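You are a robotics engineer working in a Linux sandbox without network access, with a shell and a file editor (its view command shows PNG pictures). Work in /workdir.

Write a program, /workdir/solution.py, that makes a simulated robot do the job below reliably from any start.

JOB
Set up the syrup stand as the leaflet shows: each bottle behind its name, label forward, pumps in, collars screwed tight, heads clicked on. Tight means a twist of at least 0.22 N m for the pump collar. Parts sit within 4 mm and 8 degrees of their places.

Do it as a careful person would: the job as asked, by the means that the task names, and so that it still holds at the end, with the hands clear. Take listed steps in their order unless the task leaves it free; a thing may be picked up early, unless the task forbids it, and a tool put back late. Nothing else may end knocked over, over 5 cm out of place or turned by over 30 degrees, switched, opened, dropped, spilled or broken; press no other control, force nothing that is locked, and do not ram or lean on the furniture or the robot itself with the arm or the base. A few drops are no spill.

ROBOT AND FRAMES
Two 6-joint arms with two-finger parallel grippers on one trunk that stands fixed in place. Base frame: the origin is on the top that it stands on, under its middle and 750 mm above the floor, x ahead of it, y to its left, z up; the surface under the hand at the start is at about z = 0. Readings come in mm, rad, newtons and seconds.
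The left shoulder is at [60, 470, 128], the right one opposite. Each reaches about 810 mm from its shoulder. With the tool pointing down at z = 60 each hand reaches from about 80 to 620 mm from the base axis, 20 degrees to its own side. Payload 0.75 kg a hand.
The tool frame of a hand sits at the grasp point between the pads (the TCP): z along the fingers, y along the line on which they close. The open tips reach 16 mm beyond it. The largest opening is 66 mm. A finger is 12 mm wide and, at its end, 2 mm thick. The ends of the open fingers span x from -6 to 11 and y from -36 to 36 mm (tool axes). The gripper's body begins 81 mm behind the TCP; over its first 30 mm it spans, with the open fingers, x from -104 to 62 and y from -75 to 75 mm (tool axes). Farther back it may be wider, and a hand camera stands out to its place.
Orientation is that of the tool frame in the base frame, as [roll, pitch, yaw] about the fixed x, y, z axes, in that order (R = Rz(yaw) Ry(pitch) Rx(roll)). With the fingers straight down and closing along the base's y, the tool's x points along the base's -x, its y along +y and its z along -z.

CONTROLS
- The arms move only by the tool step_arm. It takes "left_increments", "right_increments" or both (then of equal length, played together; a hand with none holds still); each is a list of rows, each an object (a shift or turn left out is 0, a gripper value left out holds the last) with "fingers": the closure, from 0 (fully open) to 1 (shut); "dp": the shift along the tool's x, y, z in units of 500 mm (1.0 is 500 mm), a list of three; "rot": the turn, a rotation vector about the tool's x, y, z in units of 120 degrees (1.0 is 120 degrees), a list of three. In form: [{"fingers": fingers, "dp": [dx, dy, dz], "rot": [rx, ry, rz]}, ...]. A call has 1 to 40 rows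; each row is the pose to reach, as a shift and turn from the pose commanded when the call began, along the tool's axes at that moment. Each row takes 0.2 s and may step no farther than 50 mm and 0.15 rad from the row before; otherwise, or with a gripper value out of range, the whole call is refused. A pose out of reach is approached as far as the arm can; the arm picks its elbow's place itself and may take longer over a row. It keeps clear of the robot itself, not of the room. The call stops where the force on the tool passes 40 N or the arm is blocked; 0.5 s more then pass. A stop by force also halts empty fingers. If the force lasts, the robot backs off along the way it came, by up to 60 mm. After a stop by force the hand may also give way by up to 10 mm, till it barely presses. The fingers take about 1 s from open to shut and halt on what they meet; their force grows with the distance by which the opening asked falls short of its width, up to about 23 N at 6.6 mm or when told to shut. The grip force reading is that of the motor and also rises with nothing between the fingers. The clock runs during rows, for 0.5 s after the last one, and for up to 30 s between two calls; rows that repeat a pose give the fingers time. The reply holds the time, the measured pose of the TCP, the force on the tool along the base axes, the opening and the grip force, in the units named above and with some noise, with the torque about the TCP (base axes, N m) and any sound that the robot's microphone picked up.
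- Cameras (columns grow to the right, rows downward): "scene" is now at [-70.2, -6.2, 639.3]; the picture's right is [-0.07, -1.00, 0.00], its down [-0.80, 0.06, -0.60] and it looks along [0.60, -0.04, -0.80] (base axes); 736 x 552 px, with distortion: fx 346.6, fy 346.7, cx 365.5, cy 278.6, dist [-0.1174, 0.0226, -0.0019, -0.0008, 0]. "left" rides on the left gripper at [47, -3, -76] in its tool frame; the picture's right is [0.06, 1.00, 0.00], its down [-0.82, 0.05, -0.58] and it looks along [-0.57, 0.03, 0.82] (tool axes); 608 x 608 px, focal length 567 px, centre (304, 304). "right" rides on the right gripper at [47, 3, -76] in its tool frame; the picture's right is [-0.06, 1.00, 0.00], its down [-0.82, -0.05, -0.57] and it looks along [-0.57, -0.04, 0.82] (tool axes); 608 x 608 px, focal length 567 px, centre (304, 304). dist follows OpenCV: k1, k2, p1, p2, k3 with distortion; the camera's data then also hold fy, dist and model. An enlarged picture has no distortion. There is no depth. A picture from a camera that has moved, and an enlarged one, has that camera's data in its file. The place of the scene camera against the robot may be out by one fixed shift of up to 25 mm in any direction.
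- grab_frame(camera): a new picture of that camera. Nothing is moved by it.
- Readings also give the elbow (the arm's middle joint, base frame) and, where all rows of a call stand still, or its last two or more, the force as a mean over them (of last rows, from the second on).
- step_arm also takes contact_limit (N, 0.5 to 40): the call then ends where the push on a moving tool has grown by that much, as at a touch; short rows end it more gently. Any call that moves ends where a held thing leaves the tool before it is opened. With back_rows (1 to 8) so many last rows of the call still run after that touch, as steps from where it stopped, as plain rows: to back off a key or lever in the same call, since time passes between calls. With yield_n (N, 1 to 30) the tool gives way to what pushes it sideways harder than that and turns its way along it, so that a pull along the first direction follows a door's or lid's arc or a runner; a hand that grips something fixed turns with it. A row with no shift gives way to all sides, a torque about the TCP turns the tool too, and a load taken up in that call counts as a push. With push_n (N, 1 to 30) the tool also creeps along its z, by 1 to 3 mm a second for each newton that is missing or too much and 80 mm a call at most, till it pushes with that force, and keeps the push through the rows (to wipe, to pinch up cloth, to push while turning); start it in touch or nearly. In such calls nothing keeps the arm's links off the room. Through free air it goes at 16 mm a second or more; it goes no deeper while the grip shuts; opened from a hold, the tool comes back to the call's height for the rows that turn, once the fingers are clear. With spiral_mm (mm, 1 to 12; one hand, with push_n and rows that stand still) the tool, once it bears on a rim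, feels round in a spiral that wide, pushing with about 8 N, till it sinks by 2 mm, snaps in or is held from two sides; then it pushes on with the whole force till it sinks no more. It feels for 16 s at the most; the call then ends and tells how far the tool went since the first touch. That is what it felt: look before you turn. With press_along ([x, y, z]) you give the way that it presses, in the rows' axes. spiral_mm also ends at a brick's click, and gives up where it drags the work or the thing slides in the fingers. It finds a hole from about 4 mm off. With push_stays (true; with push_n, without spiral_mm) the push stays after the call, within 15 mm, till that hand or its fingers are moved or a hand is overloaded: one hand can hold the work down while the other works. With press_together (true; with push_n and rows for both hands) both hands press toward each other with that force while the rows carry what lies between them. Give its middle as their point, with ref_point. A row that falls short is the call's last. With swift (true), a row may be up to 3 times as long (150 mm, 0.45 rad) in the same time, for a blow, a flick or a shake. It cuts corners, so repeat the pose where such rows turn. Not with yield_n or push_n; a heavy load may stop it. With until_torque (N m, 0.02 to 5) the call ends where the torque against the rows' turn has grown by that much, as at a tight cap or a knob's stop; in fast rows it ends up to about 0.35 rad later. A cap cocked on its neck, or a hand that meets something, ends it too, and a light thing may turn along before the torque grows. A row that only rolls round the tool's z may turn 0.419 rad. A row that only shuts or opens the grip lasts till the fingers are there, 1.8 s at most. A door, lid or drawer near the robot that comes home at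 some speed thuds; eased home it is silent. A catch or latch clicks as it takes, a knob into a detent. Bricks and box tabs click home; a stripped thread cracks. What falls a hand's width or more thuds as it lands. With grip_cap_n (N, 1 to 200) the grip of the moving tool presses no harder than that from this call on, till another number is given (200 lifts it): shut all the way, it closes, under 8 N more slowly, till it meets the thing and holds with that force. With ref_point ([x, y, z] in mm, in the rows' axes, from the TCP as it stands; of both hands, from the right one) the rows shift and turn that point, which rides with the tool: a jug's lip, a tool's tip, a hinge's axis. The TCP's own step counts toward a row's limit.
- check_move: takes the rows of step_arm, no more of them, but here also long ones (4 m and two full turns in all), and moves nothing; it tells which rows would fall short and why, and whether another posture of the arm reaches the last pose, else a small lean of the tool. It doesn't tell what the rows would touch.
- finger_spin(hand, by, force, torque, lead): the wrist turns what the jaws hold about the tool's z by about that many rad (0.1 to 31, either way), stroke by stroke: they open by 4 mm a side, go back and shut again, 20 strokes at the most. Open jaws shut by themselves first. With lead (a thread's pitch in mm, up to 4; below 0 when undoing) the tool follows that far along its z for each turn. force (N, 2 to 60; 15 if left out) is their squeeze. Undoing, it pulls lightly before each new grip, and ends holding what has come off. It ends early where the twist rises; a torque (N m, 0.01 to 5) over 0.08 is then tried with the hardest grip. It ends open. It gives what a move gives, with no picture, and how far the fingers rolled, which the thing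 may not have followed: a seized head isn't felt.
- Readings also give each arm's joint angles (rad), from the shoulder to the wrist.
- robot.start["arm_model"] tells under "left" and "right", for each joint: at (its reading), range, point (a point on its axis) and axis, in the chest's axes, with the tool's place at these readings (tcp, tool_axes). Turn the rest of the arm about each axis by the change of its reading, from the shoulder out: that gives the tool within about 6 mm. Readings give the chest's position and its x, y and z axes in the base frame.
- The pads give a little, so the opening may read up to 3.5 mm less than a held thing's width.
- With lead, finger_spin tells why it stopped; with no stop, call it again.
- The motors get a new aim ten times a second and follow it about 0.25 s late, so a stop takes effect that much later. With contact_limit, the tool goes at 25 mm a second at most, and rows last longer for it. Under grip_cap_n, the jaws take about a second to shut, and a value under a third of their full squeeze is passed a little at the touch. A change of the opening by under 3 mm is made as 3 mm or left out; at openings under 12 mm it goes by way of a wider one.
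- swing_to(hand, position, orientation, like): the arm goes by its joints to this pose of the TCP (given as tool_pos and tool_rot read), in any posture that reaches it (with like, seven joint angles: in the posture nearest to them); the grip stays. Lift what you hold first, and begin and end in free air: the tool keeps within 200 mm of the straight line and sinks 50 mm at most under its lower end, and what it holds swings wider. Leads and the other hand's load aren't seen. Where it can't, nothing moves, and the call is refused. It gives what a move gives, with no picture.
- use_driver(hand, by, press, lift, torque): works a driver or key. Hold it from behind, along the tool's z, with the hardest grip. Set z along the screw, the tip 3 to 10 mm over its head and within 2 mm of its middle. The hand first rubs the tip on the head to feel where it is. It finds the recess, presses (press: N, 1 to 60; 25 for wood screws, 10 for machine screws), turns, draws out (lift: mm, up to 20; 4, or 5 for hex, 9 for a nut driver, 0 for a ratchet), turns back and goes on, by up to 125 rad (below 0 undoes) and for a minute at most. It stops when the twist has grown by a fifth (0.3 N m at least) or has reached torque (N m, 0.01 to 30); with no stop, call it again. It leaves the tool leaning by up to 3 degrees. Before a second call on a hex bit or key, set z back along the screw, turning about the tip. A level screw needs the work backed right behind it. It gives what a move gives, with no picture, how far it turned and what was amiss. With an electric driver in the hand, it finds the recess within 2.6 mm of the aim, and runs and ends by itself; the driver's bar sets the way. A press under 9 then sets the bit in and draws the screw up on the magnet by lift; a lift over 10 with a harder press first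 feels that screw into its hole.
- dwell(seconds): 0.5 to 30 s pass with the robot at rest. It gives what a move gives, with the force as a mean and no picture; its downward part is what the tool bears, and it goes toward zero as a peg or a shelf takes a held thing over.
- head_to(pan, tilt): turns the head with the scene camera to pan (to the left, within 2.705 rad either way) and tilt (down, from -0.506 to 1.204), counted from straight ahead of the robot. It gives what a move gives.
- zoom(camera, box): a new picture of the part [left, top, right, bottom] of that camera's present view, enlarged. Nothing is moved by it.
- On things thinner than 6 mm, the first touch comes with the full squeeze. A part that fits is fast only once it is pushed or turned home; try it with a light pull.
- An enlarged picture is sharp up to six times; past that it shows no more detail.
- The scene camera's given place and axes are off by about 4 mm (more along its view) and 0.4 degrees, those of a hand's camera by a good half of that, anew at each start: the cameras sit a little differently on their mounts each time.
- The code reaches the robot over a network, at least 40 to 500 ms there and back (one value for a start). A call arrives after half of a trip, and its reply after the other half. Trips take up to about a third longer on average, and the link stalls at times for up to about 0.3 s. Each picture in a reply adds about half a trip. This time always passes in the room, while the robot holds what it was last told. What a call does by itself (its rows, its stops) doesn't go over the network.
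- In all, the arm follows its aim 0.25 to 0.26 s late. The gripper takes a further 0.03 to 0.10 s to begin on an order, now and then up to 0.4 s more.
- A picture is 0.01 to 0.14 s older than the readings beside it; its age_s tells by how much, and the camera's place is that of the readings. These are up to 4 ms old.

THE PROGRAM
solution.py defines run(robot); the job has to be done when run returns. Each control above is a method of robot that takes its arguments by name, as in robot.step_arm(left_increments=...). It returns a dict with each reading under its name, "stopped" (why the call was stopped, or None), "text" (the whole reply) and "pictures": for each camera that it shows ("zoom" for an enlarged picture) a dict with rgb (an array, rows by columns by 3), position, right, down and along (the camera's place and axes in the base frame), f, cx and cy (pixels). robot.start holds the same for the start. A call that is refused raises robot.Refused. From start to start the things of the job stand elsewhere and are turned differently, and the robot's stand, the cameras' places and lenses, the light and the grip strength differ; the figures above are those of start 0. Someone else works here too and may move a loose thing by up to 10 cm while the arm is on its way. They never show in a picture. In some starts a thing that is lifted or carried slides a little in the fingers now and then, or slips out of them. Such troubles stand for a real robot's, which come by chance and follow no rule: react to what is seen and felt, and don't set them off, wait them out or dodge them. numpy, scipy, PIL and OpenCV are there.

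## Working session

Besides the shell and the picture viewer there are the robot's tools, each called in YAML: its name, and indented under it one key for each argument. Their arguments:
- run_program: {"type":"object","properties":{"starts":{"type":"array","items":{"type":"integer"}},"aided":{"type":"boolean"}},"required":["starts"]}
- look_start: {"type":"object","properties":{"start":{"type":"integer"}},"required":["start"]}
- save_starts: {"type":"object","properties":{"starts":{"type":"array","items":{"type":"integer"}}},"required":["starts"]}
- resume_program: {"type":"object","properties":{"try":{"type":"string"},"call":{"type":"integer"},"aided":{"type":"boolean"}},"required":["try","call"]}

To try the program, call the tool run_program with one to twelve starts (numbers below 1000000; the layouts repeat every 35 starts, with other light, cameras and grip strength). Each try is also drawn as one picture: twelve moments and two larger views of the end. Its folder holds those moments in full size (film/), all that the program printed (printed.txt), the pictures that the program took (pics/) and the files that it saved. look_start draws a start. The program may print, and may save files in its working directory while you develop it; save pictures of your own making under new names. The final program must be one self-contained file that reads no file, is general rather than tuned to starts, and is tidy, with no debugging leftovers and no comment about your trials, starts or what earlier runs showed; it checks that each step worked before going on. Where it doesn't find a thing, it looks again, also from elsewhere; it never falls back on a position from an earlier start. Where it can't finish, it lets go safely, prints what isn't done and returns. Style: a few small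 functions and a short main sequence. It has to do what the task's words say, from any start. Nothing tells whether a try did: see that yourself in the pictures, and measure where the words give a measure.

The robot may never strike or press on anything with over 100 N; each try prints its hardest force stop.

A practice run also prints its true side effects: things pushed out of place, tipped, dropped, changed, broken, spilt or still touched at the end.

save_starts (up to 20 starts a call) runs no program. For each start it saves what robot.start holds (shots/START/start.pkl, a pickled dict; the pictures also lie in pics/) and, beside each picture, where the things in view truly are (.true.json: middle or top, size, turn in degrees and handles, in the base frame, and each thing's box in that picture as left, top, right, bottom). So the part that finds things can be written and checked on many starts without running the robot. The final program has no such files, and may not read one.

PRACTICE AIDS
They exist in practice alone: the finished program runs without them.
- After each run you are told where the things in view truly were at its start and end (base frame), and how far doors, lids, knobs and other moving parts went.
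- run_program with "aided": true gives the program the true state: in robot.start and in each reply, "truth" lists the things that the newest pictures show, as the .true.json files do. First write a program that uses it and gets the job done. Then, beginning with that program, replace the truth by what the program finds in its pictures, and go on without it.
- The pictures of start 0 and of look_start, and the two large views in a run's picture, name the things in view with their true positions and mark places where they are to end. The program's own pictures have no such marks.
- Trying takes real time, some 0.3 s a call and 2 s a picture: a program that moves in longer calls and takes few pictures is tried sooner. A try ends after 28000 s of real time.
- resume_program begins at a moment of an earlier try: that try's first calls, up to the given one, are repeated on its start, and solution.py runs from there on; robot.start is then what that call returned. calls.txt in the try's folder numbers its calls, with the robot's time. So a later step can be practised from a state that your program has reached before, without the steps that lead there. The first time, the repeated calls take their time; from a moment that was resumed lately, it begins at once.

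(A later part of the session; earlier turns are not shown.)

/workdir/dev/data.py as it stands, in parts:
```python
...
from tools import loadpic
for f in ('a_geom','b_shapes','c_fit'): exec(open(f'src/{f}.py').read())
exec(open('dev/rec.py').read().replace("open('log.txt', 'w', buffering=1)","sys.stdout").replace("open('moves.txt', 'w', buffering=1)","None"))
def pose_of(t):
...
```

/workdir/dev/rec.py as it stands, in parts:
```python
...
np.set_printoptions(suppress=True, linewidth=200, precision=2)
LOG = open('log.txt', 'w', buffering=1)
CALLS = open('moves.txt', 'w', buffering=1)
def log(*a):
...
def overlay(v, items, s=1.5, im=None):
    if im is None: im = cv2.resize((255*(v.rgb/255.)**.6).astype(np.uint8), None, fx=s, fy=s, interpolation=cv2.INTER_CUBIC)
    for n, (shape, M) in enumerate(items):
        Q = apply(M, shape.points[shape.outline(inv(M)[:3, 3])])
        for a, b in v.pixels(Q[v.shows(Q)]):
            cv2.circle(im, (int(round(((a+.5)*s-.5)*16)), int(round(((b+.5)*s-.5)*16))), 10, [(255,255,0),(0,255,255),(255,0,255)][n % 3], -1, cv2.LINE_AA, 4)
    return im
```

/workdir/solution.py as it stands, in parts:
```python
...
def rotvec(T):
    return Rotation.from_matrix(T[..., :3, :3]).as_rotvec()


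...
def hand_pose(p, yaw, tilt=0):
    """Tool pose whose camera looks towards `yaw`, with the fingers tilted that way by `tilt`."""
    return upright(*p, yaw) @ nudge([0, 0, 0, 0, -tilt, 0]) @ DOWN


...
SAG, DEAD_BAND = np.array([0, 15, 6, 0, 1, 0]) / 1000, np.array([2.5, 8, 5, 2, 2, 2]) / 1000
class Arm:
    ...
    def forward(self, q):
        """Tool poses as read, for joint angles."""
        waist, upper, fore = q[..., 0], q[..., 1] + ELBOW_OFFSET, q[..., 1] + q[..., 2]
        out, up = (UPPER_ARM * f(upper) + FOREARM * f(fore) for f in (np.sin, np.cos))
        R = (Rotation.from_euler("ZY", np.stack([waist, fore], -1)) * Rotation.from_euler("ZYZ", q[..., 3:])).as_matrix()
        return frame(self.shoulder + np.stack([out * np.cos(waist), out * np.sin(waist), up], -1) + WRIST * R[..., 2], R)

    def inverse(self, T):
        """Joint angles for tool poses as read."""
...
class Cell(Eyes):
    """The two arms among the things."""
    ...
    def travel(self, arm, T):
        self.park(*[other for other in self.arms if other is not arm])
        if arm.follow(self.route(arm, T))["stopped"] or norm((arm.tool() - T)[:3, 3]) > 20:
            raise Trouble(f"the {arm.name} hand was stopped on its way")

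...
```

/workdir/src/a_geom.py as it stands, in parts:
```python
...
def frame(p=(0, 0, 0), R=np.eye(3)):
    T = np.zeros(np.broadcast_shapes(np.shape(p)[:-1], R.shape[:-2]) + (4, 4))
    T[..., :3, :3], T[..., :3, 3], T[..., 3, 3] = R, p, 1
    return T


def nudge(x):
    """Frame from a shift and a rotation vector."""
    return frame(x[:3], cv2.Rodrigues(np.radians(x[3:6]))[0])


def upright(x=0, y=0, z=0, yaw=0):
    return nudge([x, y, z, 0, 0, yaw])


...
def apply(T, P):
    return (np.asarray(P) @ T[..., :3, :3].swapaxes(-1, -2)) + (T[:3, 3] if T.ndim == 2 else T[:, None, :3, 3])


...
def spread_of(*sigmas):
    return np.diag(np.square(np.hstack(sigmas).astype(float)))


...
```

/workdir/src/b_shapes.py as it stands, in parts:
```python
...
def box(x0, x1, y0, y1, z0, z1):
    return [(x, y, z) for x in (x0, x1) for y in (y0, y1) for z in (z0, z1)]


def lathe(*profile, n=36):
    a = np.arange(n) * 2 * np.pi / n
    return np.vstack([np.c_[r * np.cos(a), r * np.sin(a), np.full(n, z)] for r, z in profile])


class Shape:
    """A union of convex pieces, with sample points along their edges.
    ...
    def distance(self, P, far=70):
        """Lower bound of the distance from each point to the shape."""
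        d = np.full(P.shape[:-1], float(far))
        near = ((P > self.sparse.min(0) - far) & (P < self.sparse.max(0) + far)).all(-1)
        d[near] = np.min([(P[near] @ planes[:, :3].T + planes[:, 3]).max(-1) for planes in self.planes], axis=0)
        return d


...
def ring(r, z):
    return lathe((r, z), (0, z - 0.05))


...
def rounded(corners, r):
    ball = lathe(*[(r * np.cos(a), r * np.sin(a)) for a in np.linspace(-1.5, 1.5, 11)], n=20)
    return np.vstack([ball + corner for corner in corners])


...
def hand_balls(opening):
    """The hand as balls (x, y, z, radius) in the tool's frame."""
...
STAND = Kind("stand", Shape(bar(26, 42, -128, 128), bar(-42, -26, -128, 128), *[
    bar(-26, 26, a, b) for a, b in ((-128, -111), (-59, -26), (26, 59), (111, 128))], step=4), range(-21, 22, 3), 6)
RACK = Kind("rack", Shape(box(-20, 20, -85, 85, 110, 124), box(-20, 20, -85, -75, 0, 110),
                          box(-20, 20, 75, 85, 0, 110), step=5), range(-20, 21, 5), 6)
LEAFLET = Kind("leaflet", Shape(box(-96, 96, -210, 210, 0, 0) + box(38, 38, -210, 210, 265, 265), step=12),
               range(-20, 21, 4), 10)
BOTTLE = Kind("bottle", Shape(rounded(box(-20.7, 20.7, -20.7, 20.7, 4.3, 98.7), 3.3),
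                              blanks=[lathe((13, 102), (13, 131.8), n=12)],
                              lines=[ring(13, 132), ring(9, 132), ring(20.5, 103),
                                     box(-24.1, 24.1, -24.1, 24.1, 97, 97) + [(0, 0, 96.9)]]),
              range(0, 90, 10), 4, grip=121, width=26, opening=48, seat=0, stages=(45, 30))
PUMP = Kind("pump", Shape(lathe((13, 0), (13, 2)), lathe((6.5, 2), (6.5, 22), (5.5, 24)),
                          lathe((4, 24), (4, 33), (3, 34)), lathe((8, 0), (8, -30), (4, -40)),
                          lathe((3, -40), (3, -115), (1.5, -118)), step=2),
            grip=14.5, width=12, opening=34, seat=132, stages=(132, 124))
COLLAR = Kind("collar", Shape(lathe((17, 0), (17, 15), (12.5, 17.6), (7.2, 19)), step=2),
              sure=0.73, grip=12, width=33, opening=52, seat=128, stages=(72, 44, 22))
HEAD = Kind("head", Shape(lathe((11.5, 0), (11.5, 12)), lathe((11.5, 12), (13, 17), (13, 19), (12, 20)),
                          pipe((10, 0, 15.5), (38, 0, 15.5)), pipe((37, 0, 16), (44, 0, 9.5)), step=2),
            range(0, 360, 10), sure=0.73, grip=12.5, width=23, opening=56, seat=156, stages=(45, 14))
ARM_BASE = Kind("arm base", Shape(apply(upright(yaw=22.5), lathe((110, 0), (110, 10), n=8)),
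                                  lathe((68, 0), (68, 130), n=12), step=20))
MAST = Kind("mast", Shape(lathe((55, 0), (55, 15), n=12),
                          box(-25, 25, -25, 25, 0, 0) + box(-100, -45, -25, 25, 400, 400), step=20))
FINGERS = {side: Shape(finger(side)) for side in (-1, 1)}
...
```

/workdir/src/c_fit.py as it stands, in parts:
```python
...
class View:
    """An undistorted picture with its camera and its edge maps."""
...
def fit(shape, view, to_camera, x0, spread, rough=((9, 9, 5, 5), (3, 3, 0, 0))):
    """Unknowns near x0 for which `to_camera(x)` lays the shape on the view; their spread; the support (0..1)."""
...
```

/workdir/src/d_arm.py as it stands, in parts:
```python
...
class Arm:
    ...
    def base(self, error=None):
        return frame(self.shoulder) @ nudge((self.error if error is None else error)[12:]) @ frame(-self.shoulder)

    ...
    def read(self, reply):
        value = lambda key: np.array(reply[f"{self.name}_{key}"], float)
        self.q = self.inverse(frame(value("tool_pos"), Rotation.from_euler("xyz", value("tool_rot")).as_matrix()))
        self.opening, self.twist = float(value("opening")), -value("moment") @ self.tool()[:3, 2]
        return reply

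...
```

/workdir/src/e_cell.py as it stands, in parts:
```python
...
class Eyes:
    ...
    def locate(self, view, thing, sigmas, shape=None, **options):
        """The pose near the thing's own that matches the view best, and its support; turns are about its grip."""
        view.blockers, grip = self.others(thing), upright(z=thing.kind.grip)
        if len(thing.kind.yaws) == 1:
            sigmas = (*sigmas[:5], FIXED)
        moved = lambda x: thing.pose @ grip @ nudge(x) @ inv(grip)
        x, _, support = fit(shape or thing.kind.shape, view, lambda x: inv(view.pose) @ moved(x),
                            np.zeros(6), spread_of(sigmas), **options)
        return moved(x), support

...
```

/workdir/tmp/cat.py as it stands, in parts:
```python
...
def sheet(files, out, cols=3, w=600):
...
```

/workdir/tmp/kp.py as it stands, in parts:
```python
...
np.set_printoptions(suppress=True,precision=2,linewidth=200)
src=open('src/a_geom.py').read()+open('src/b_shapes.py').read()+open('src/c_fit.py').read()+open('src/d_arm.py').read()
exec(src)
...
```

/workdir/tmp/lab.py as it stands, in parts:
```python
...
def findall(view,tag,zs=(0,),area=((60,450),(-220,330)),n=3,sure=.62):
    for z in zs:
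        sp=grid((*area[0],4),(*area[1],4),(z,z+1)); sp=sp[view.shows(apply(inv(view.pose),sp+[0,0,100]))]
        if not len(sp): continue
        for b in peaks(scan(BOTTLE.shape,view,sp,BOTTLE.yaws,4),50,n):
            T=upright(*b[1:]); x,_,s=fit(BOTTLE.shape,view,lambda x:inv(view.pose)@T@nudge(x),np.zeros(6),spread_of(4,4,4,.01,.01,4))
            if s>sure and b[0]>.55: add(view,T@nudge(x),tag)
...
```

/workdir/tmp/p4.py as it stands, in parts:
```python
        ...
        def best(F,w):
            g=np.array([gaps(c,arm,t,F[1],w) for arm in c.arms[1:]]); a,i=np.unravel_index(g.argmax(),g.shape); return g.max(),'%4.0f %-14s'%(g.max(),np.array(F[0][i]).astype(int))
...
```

View /workdir/tmp/b.png

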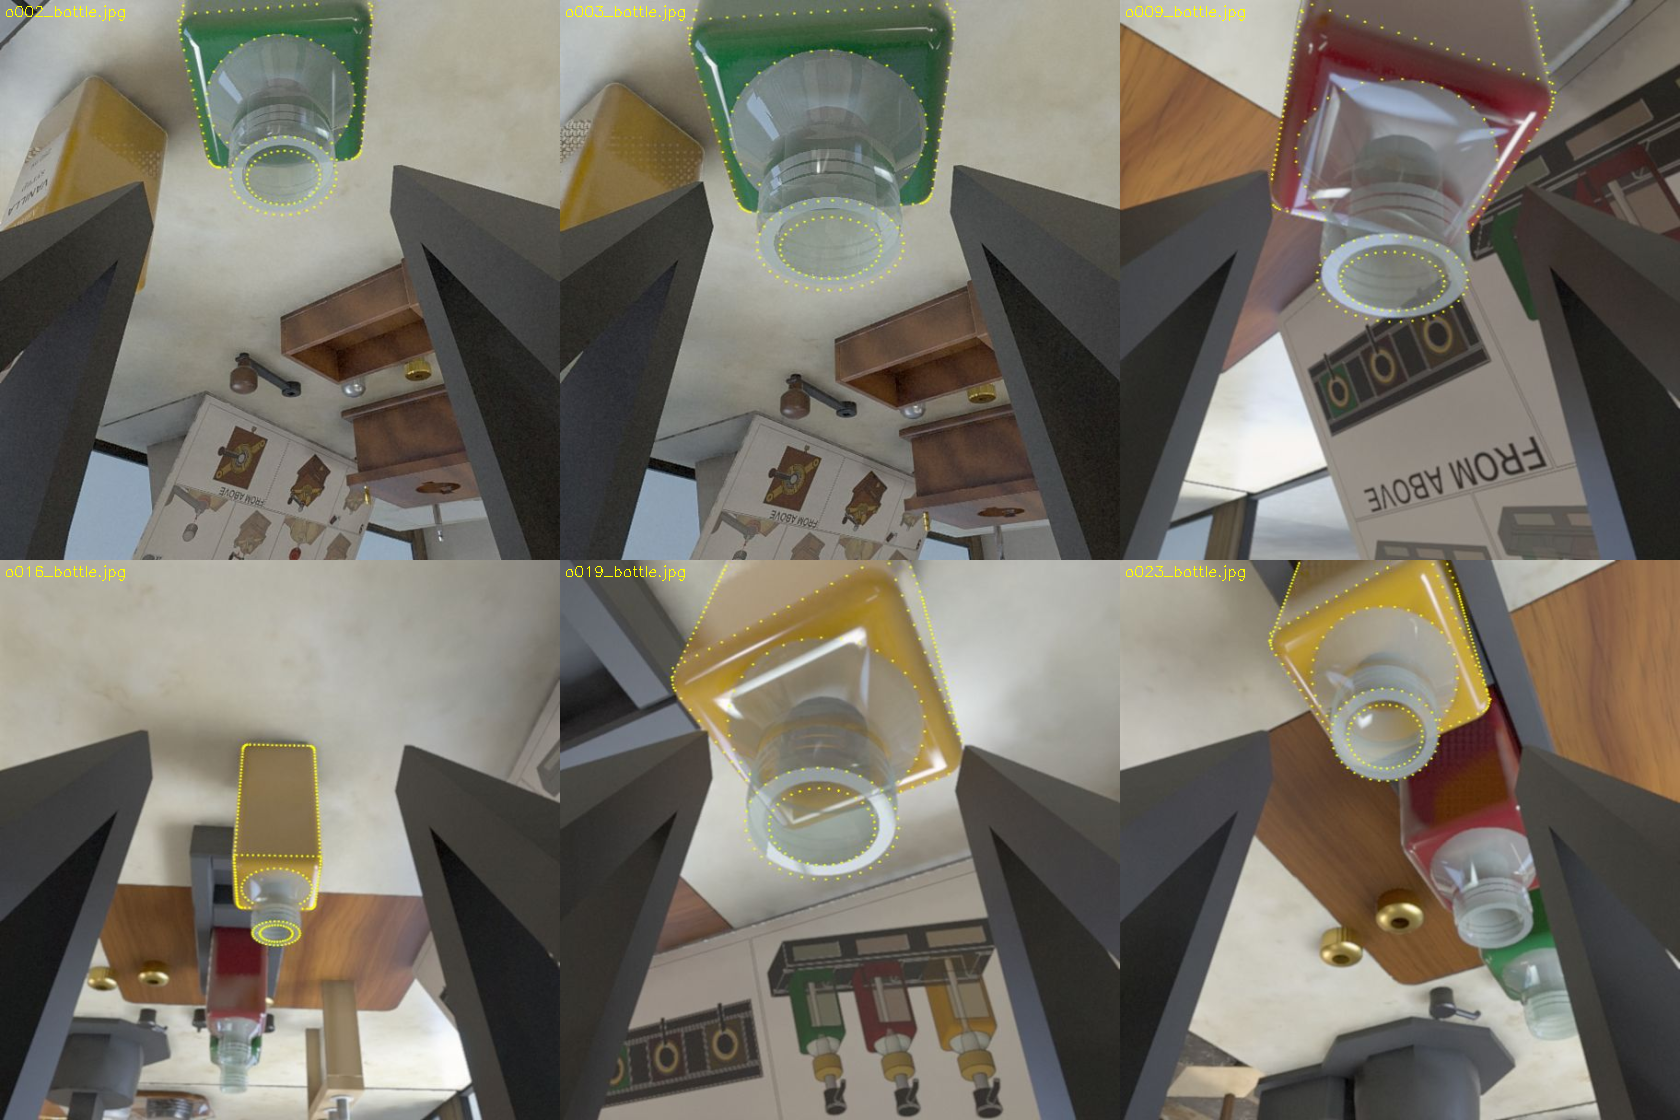

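```bash
cd /workdir && cat > dev/hv.py <<'E'
import glob,pickle,sys,time
for f in ('a_geom','b_shapes','c_fit'): exec(open(f'src/{f}.py').read())
exec(open('dev/rec.py').read().replace("open('log.txt', 'w', buffering=1)","sys.stdout").replace("open('moves.txt', 'w', buffering=1)","None"))
KINDS={k.name:k for k in (STAND,RACK,LEAFLET,BOTTLE,PUMP,COLLAR,HEAD,ARM_BASE,MAST)}
def load(f):
    d=pickle.load(open(f,'rb')); c=d['cam']
    v=View(dict(rgb=cv2.imdecode(d['png'],1),f=d['f'],cx=d['centre'][0]+.5,cy=d['centre'][1]+.5,position=c[:3,3],right=c[:3,0],down=c[:3,1],along=c[:3,2]))
    v.fingers=list(zip(FINGERS.values(),d['fingers'])); v.blockers=[(KINDS[k].shape,T) for k,T in d['blockers'] if k]
    d['view']=v; d['file']=f; return d
def loc(d,shape,kind,prior,sig,**o):
    grip=upright(z=kind.grip); view=d['view']
    if len(kind.yaws)==1: sig=(*sig[:5],0.01)
    moved=lambda x: prior@grip@nudge(x)@inv(grip)
    x,_,s=fit(shape,view,lambda x:inv(view.pose)@moved(x),np.zeros(6),spread_of(sig),**o)
    return moved(x),s
E
cat > tmp/bot.py <<'E'
exec(open('dev/hv.py').read())
D=[load(f) for f in sorted(glob.glob('runs/022_*/o*_bottle.pkl'))]
D=[d for d in D if d['who'] in('sight','turn_to_label') and d['pose'][2,3]<6]
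print(len(D))
def mk(p):
    top,r,w,cr,cz,lz,ri=p
    return Shape(rounded(box(-w+r,w-r,-w+r,w-r,4.3,top-r),r),blanks=[lathe((13,top),(13,131.8),n=12)],lines=[ring(13,132),ring(ri,132),ring(cr,cz),box(-w-.1,w+.1,-w-.1,w+.1,lz,lz)+[(0,0,lz-.1)]])
def score(p):
    sh=mk(p); R=[loc(d,sh,BOTTLE,frame(d['pose'][:3,3]*[1,1,0],d['pose'][:3,:3]),(2,2,1.5,.01,.01,2),rough=((3,3,0,0),)) for d in D[::2]]
    return np.mean([s for _,s in R]),np.mean([T[2,3] for T,_ in R]),np.std([T[2,3] for T,_ in R])
p=np.array([104,3.3,24,20.5,105,99,9.]); best=score(p); print('old',score([102,3.3,24,20.5,103,97,9]),'start',best)
for rnd,sc in enumerate((1,0.5)):
  for i,st in enumerate((1,1,.4,.5,1,1,.5)):
    for sgn in (1,-1):
        moved=False
        while True:
            q=p.copy(); q[i]+=sgn*st*sc; s=score(q)
            if s[0]>best[0]+0.001: p,best,moved=q,s,True
            else: break
        if moved: break
    print(p,np.round(best,3),flush=True)
E
timeout 560 python3 tmp/bot.py
```

```text
24
old (np.float64(0.5846186932887538), np.float64(1.498188367760772), np.float64(1.0140914717442737)) start (np.float64(0.6136844588693074), np.float64(1.0533945292468292), np.float64(0.5213023169734862))
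[105.    3.3  24.   20.5 105.   99.    9. ] [0.62 0.59 0.66]
[105.    4.3  24.   20.5 105.   99.    9. ] [0.65 1.36 0.69]
[105.    4.3  24.   20.5 105.   99.    9. ] [0.65 1.36 0.69]
[105.    4.3  24.   20.5 105.   99.    9. ] [0.65 1.36 0.69]
[105.    4.3  24.   20.5 105.   99.    9. ] [0.65 1.36 0.69]
[105.    4.3  24.   20.5 105.   99.    9. ] [0.65 1.36 0.69]
[105.    4.3  24.   20.5 105.   99.    9.5] [0.65 1.55 0.55]
[104.5   4.3  24.   20.5 105.   99.    9.5] [0.67 1.55 0.61]
[104.5   4.3  24.   20.5 105.   99.    9.5] [0.67 1.55 0.61]
[104.5   4.3  24.   20.5 105.   99.    9.5] [0.67 1.55 0.61]
[104.5   4.3  24.   20.5 105.   99.    9.5] [0.67 1.55 0.61]
[104.5   4.3  24.   20.5 105.   99.    9.5] [0.67 1.55 0.61]
[104.5   4.3  24.   20.5 105.   99.    9.5] [0.67 1.55 0.61]
[104.5   4.3  24.   20.5 105.   99.    9.5] [0.67 1.55 0.61]
```

```bash
cd /workdir && cat > tmp/bot2.py <<'E'
exec(open('dev/hv.py').read())
sys.path.insert(0,'tmp'); from cat import sheet
def mk(p):
    top,r,w,cr,cz,lz,ri=p
    return Shape(rounded(box(-w+r,w-r,-w+r,w-r,4.3,top-r),r),blanks=[lathe((13,top),(13,131.8),n=12)],lines=[ring(13,132),ring(ri,132),ring(cr,cz),box(-w-.1,w+.1,-w-.1,w+.1,lz,lz)+[(0,0,lz-.1)]])
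sh=mk([104.5,4.3,24,20.5,105,99,9.5]); ims=[]
for f in ('1/o003','1/o009','1/o019','22/o003','3/o003','3/o004'):
    d=load('runs/022_start%s_bottle.pkl'%f)
    T,s=loc(d,sh,BOTTLE,d['pose'],(2,2,1.5,.01,.01,2)); print(f,T[:3,3],s)
    im=overlay(d['view'],[(sh,inv(d['view'].pose)@T)],2); ims.append(im[:760,200:960,::-1].copy())
sheet(ims,'tmp/b.png',3,600)
E
python3 tmp/bot2.py
```

```text
1/o003 [160.48  97.2    1.26] 0.68605723931262
1/o009 [378.07  55.51   2.11] 0.6519350667944791
1/o019 [283.84 117.15   2.38] 0.662093685762387
22/o003 [150.59 111.99  38.14] 0.6160127131395287
3/o003 [291.52 138.49  35.06] 0.609705680499488
3/o004 [ 267.27 -134.04   57.45] 0.6535643921769925
```

View /workdir/tmp/b.png

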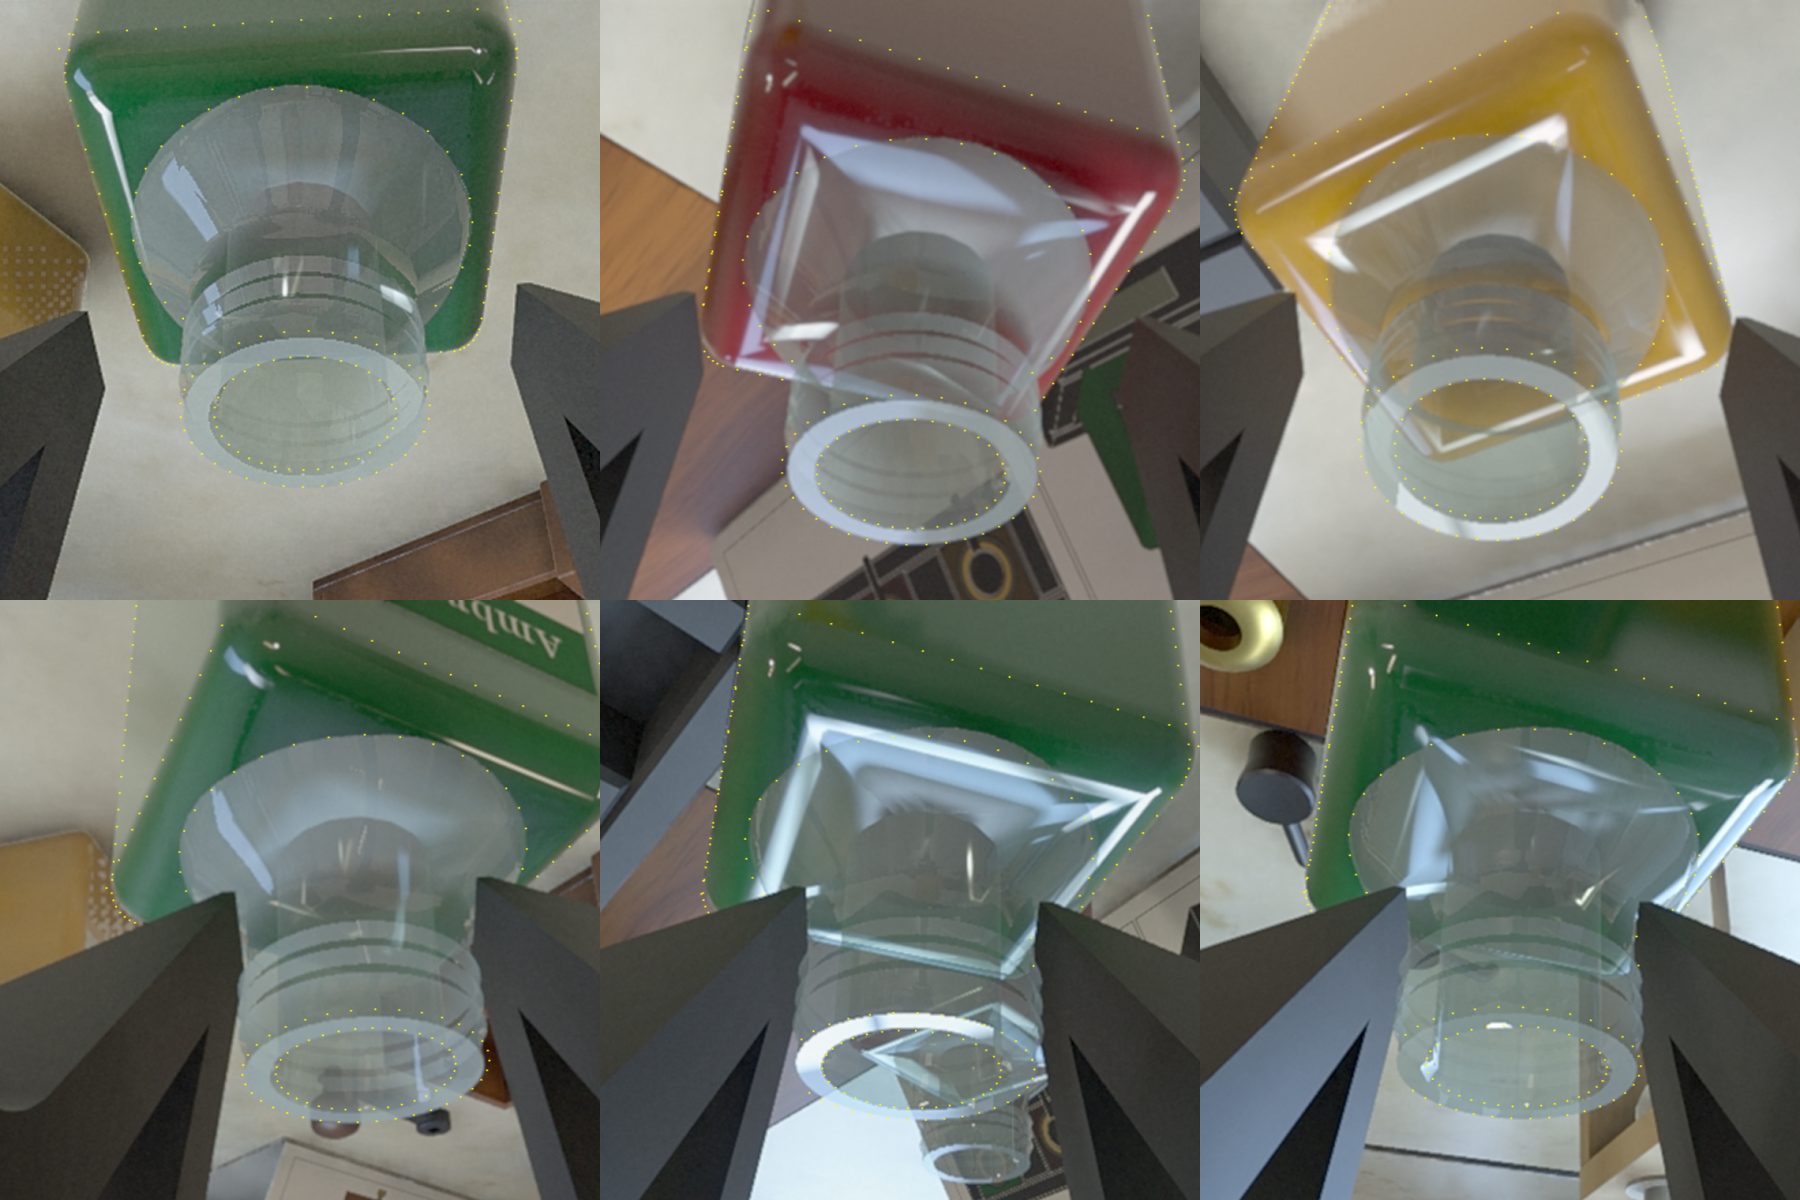

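```bash
cd /workdir && cat > tmp/bot.py <<'E'
exec(open('dev/hv.py').read())
from scipy.optimize import minimize
D=[load(f) for f in sorted(glob.glob('runs/022_*/o*_bottle.pkl'))]
D=[d for d in D if d['who'] in('sight','turn_to_label') and d['pose'][2,3]<6]
def mk(p):
    top,r,w,cr,cz,lz,ri,ro,mz=p
    return Shape(rounded(box(-w+r,w-r,-w+r,w-r,4.3,top-r),r),blanks=[lathe((ro,top),(ro,mz-.2),n=12)],lines=[ring(ro,mz),ring(ri,mz),ring(cr,cz),box(-w-.1,w+.1,-w-.1,w+.1,lz,lz)+[(0,0,lz-.1)]])
def score(p,sz=.4):
    sh=mk(p); R=[loc(d,sh,BOTTLE,frame(d['pose'][:3,3]*[1,1,0],d['pose'][:3,:3]),(2,2,sz,.01,.01,2),rough=((3,3,0,0),)) for d in D]
    return np.mean([s for _,s in R])-0.03*abs(np.mean([T[2,3] for T,_ in R])),np.mean([T[2,3] for T,_ in R]),np.std([T[2,3] for T,_ in R])
p=np.array([105.5,4.5,24.3,20.7,106,100,9.3,12.8,132]); best=score(p); print('start',best)
for rnd,sc in enumerate((1,0.5)):
  for i,st in enumerate((1,1,.4,.4,1,1,.4,.4,1)):
    for sgn in (1,-1):
        moved=False
        while True:
            q=p.copy(); q[i]+=sgn*st*sc; s=score(q)
            if s[0]>best[0]+0.001: p,best,moved=q,s,True
            else: break
        if moved: break
  print(p,np.round(best,3),score(p,2),flush=True)
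E
timeout 570 python3 tmp/bot.py
```

```text
start (np.float64(0.6298334846886724), np.float64(-0.015403643228758312), np.float64(0.2940538857661452))
[105.5   4.5  24.3  20.7 106.  100.    8.9  13.6 133. ] [ 0.65 -0.13  0.22] (np.float64(0.6409298903333602), np.float64(-0.5529397041932373), np.float64(0.5757735063788624))
[105.    4.5  24.3  20.7 105.5 100.    9.3  13.6 133. ] [ 0.67 -0.    0.23] (np.float64(0.6639327039460842), np.float64(-0.27543631758048903), np.float64(0.6063608391027336))
```

```bash
cd /workdir && cat dev/ed.py && grep -n "meet the robot" runs/022_start3/log.txt | head -3 | cut -c1-300 && cat > dev/e13.py <<'E'

def run(robot):
    c=Cell(robot); out=[]; arm=c.arms[1]
    c.travel(arm,hand_pose([300,-300,215],40,0)); now=arm.forward(arm.q-SAG+arm.way*DEAD_BAND)
    for bearing,z,rel,tilt in product((45,90),(20,140),range(-135,181,45),(0,15,-15,30,-30)):
        rs=np.arange(330,89,-10); P=[hand_pose(arm.shoulder*[1,1,0]+[r*np.cos(np.radians(bearing)),r*np.sin(np.radians(bearing)),z],bearing+rel,tilt) for r in rs]
        rows=[{"dp": (D[:3, 3] / 500).tolist(), "rot": (rotvec(D) / np.radians(120)).tolist()} for D in inv(now)@np.array(P)]
        try: t=robot.check_move(right_increments=rows)['text']
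        except robot.Refused as e: t='REFUSED '+str(e)
        out.append((bearing,z,rel,tilt,arm.inverse(np.array(P)),t))
    pickle.dump(out,open('out.pkl','wb'))
E
cat src/*.py dev/rec.py dev/e13.py > solution.py
```

```text
import re
def sub(f,pairs):
    s=open(f).read()
    for a,b in pairs:
        assert a in s,(f,a)
        s=s.replace(a,b)
    open(f,'w').write(s)
def between(f,a,b,new):
    s=open(f).read(); i=s.index(a); j=s.index(b,i) if b else len(s); open(f,'w').write(s[:i]+new+s[j:])
336:      [601 step_arm t=946] right hand out of reach, approached as far as the arm can: row 3 (row 3: the arm would meet the robot's body; short by 4.0 mm and 0.0 rad)  
337:      [602 step_arm t=947] right hand out of reach, approached as far as the arm can: row 1 (row 1: the arm would meet the robot's body; short by 3.0 mm and 0.0 rad)  
343:      [615 step_arm t=977] right hand out of reach, approached as far as the arm can: row 3 (row 3: the arm would meet the robot's body; short by 4.0 mm and 0.0 rad)  
```

run_program:
  starts: [3]

```text
start 3: the program ran to its end; ended at 15 s after 162 calls; force stops 0; side effects: none; picture: runs/025_start3/film.png
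truly, at the start (base frame, mm): vanilla syrup middle [218.0, 273.0, 66.0], turned 101.0 degrees; dip pump middle [383.0, -205.0, 82.0], turned -90.0 degrees; cherry syrup middle [374.0, 74.0, 66.0], turned -101.0 degrees; dip pump middle [383.0, -260.0, 82.0], turned -90.0 degrees; mint syrup middle [291.0, 154.0, 66.0], turned -67.0 degrees; dip pump middle [383.0, -315.0, 82.0], turned -90.0 degrees; pump collar middle [104.0, -187.0, 10.0], turned -100.0 degrees; pump head middle [149.0, -309.0, 10.0], turned 17.0 degrees; pump collar middle [208.0, -220.0, 10.0], turned -61.0 degrees; pump head middle [234.0, -296.0, 10.0], turned 20.0 degrees; pump collar middle [325.0, -208.0, 10.0], turned 145.0 degrees; pump head middle [307.0, -362.0, 10.0], turned 66.0 degrees; crank middle [391.0, 451.0, 19.0], turned -93.0 degrees; domed thumb nut middle [333.0, 520.0, 10.0], turned -90.0 degrees; thumb nut middle [263.0, 520.0, 9.0], turned -90.0 degrees; grounds drawer middle [248.0, 409.0, 21.0], turned -86.0 degrees
truly, at the end (base frame, mm): vanilla syrup middle [218.0, 273.0, 66.0], turned 101.0 degrees; dip pump middle [383.0, -205.0, 82.0], turned -90.0 degrees; cherry syrup middle [374.0, 74.0, 66.0], turned -101.0 degrees; dip pump middle [383.0, -260.0, 82.0], turned -90.0 degrees; mint syrup middle [291.0, 154.0, 66.0], turned -67.0 degrees; dip pump middle [383.0, -315.0, 82.0], turned -90.0 degrees; pump collar middle [104.0, -187.0, 10.0], turned -100.0 degrees; pump head middle [149.0, -309.0, 10.0], turned 17.0 degrees; pump collar middle [208.0, -220.0, 10.0], turned -61.0 degrees; pump head middle [234.0, -296.0, 10.0], turned 20.0 degrees; pump collar middle [325.0, -208.0, 10.0], turned 145.0 degrees; pump head middle [307.0, -362.0, 10.0],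 turned 66.0 degrees; domed thumb nut middle [333.0, 520.0, 10.0], turned -90.0 degrees; crank middle [391.0, 451.0, 19.0], turned -93.0 degrees; thumb nut middle [263.0, 520.0, 9.0], turned -90.0 degrees; grounds drawer middle [248.0, 409.0, 21.0], turned -86.0 degrees
```

```bash
cd /workdir && cat > tmp/cm.py <<'E'
import pickle,re,numpy as np,collections
out=pickle.load(open('runs/025_start3/out.pkl','rb'))
for i in (0,13,24): print(out[i][:4],out[i][5][:500],'\n')
rs=np.arange(330,89,-10); tab=collections.defaultdict(list)
for b,z,rel,tilt,q,t in out:
    m=re.findall(r'rows? (\d+)[^:;]*: the arm would meet',t)
    if m:
        k=int(m[0])-1; up,fo=q[k,1]+.1974,q[k,1]+q[k,2]; wr=305.94*np.sin(up)+300*np.sin(fo)
        tab[b,z,tilt].append('%4d/%3d'%(rs[k],wr))
    else: tab[b,z,tilt].append('    -   ' if 'REFUSED' not in t else '   ref  ')
print('rel',list(range(-135,181,45)))
for k,v in tab.items(): print(k,' '.join(v))
E
python3 tmp/cm.py
```

```text
(45, 20, -135, 0) right hand would fall short: row 18, 19, 20, 21, 22, 23, 24, 25 (row 18: the arm would meet the robot's body; short by 12.0 mm and 0.0 rad; no clear posture reaches the last pose from here) 

(45, 20, -45, 30) right hand would fall short: row 14, 15, 16, 17, 18, 19, 20, 21, 22, 23, 24, 25 (row 14: the arm would meet the robot's body; short by 9.0 mm and 0.0 rad; no clear posture reaches the last pose from here) 

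(45, 20, 45, -30) right hand would fall short: row 20, 21, 22, 23, 24, 25 (row 20: the arm would meet the robot's body; short by 7.0 mm and 0.0 rad; no clear posture reaches the last pose from here) 

rel [-135, -90, -45, 0, 45, 90, 135, 180]
(45, 20, 0)  160/159  170/170  170/170  130/130  170/170  170/170  170/170     -   
(45, 20, 15)  150/190  170/177  180/148  190/138  180/148  170/177  160/199     -   
(45, 20, -15)  180/148  170/177  160/199  120/171  150/190  170/177  180/148     -   
(45, 20, 30)  140/222  170/197  200/147  210/110  200/147  170/197  140/222     -   
(45, 20, -30)  200/147  170/197  140/222  110/209  140/222  170/197  200/147  270/170
(45, 140, 0)     -        -        -        -        -        -        -        -   
(45, 140, 15)     -        -      90/ 64     -        -        -        -        -   
(45, 140, -15)     -        -        -        -        -      90/103     -        -   
(45, 140, 30)     -     100/141  100/ 76     -     100/ 76     -        -        -   
(45, 140, -30)  100/ 76     -        -        -        -     100/141  100/ 76     -   
(90, 20, 0)  170/170  170/170  150/150  130/130  170/170  170/170     -        -   
(90, 20, 15)  150/190  180/187  170/138  190/138  180/148  160/168     -        -   
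(90, 20, -15)  180/148  160/168  140/180  120/171  160/199  180/187     -        -   
(90, 20, 30)  140/222  180/205  190/138  200/100  200/147  170/197     -        -   
(90, 20, -30)  200/147  170/197  130/212  320/419  330/406  180/205     -     260/160
(90, 140, 0)     -        -        -        -        -        -        -        -   
(90, 140, 15)     -        -      90/ 64     -        -        -        -        -   
(90, 140, -15)     -        -        -        -        -      90/103     -        -   
(90, 140, 30)     -     100/141  100/ 76     -     110/ 80     -        -        -   
(90, 140, -30)  110/ 80     -        -        -     330/406  100/141     -        -   
```

```bash
cd /workdir && cat > tmp/cm2.py <<'E'
import pickle,re,numpy as np,collections
exec(open('src/a_geom.py').read()+open('src/b_shapes.py').read())
out=pickle.load(open('runs/025_start3/out.pkl','rb'))
rs=np.arange(330,89,-10); tab=collections.defaultdict(list)
for R,H in ((68,130),(88,150)):
  tab.clear(); base=Shape(lathe((R,0),(R,H),n=12),step=20); balls=hand_balls(66)
  for b,z,rel,tilt,q,t in out:
    m=re.findall(r'rows? (\d+)[^:;]*: the arm would meet',t)
    if b!=45 or z!=20: continue
    r=rs[int(m[0])-1] if m else 90
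    T=hand_pose([r*np.cos(np.radians(b)),r*np.sin(np.radians(b)),z],b+rel,tilt)
    tab[b,z,tilt].append('%4.0f%s'%((base.distance(apply(T,balls[:,:3]),200)-balls[:,3]).min(),' ' if m else '*'))
  print('rel',list(range(-135,181,45)))
  for k,v in tab.items(): print(k,' '.join(v))
print(out[35][:4],out[35][5][:400])
E
python3 tmp/cm2.py
```

```text
rel [-135, -90, -45, 0, 45, 90, 135, 180]
(45, 20, 0)   17    26    35    -2    35    26    26   -34*
(45, 20, 15)   16    26    29    36    29    26    25   -16*
(45, 20, -15)   28    26    48    12    39    26    28   -60*
(45, 20, 30)   27    28    35    12    35    28    27    -6*
(45, 20, -30)   35    28    37    27    37    28    35    42 
rel [-135, -90, -45, 0, 45, 90, 135, 180]
(45, 20, 0)   -2     7    16   -21    16     7     6   -54*
(45, 20, 15)   -3     7    10    17    10     7     6   -36*
(45, 20, -15)    8     7    29    -8    20     7     8   -80*
(45, 20, 30)    8     9    16    -8    16     9     8   -26*
(45, 20, -30)   16     9    18     7    18     9    16    22 
(45, 20, 180, 0) right hand would fall short: row 1, 2, 3, 4, 5, 6, 7, 8, 9, 10, 11, 12, 13, 14, 15, 16, 17, 18, 19, 20, 21, 22, 23, 24, 25 (row 1: joint 6 at its end (1 is at the shoulder); short by 4.0 mm and 0.052 rad; no clear posture reaches the last pose from here)
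```

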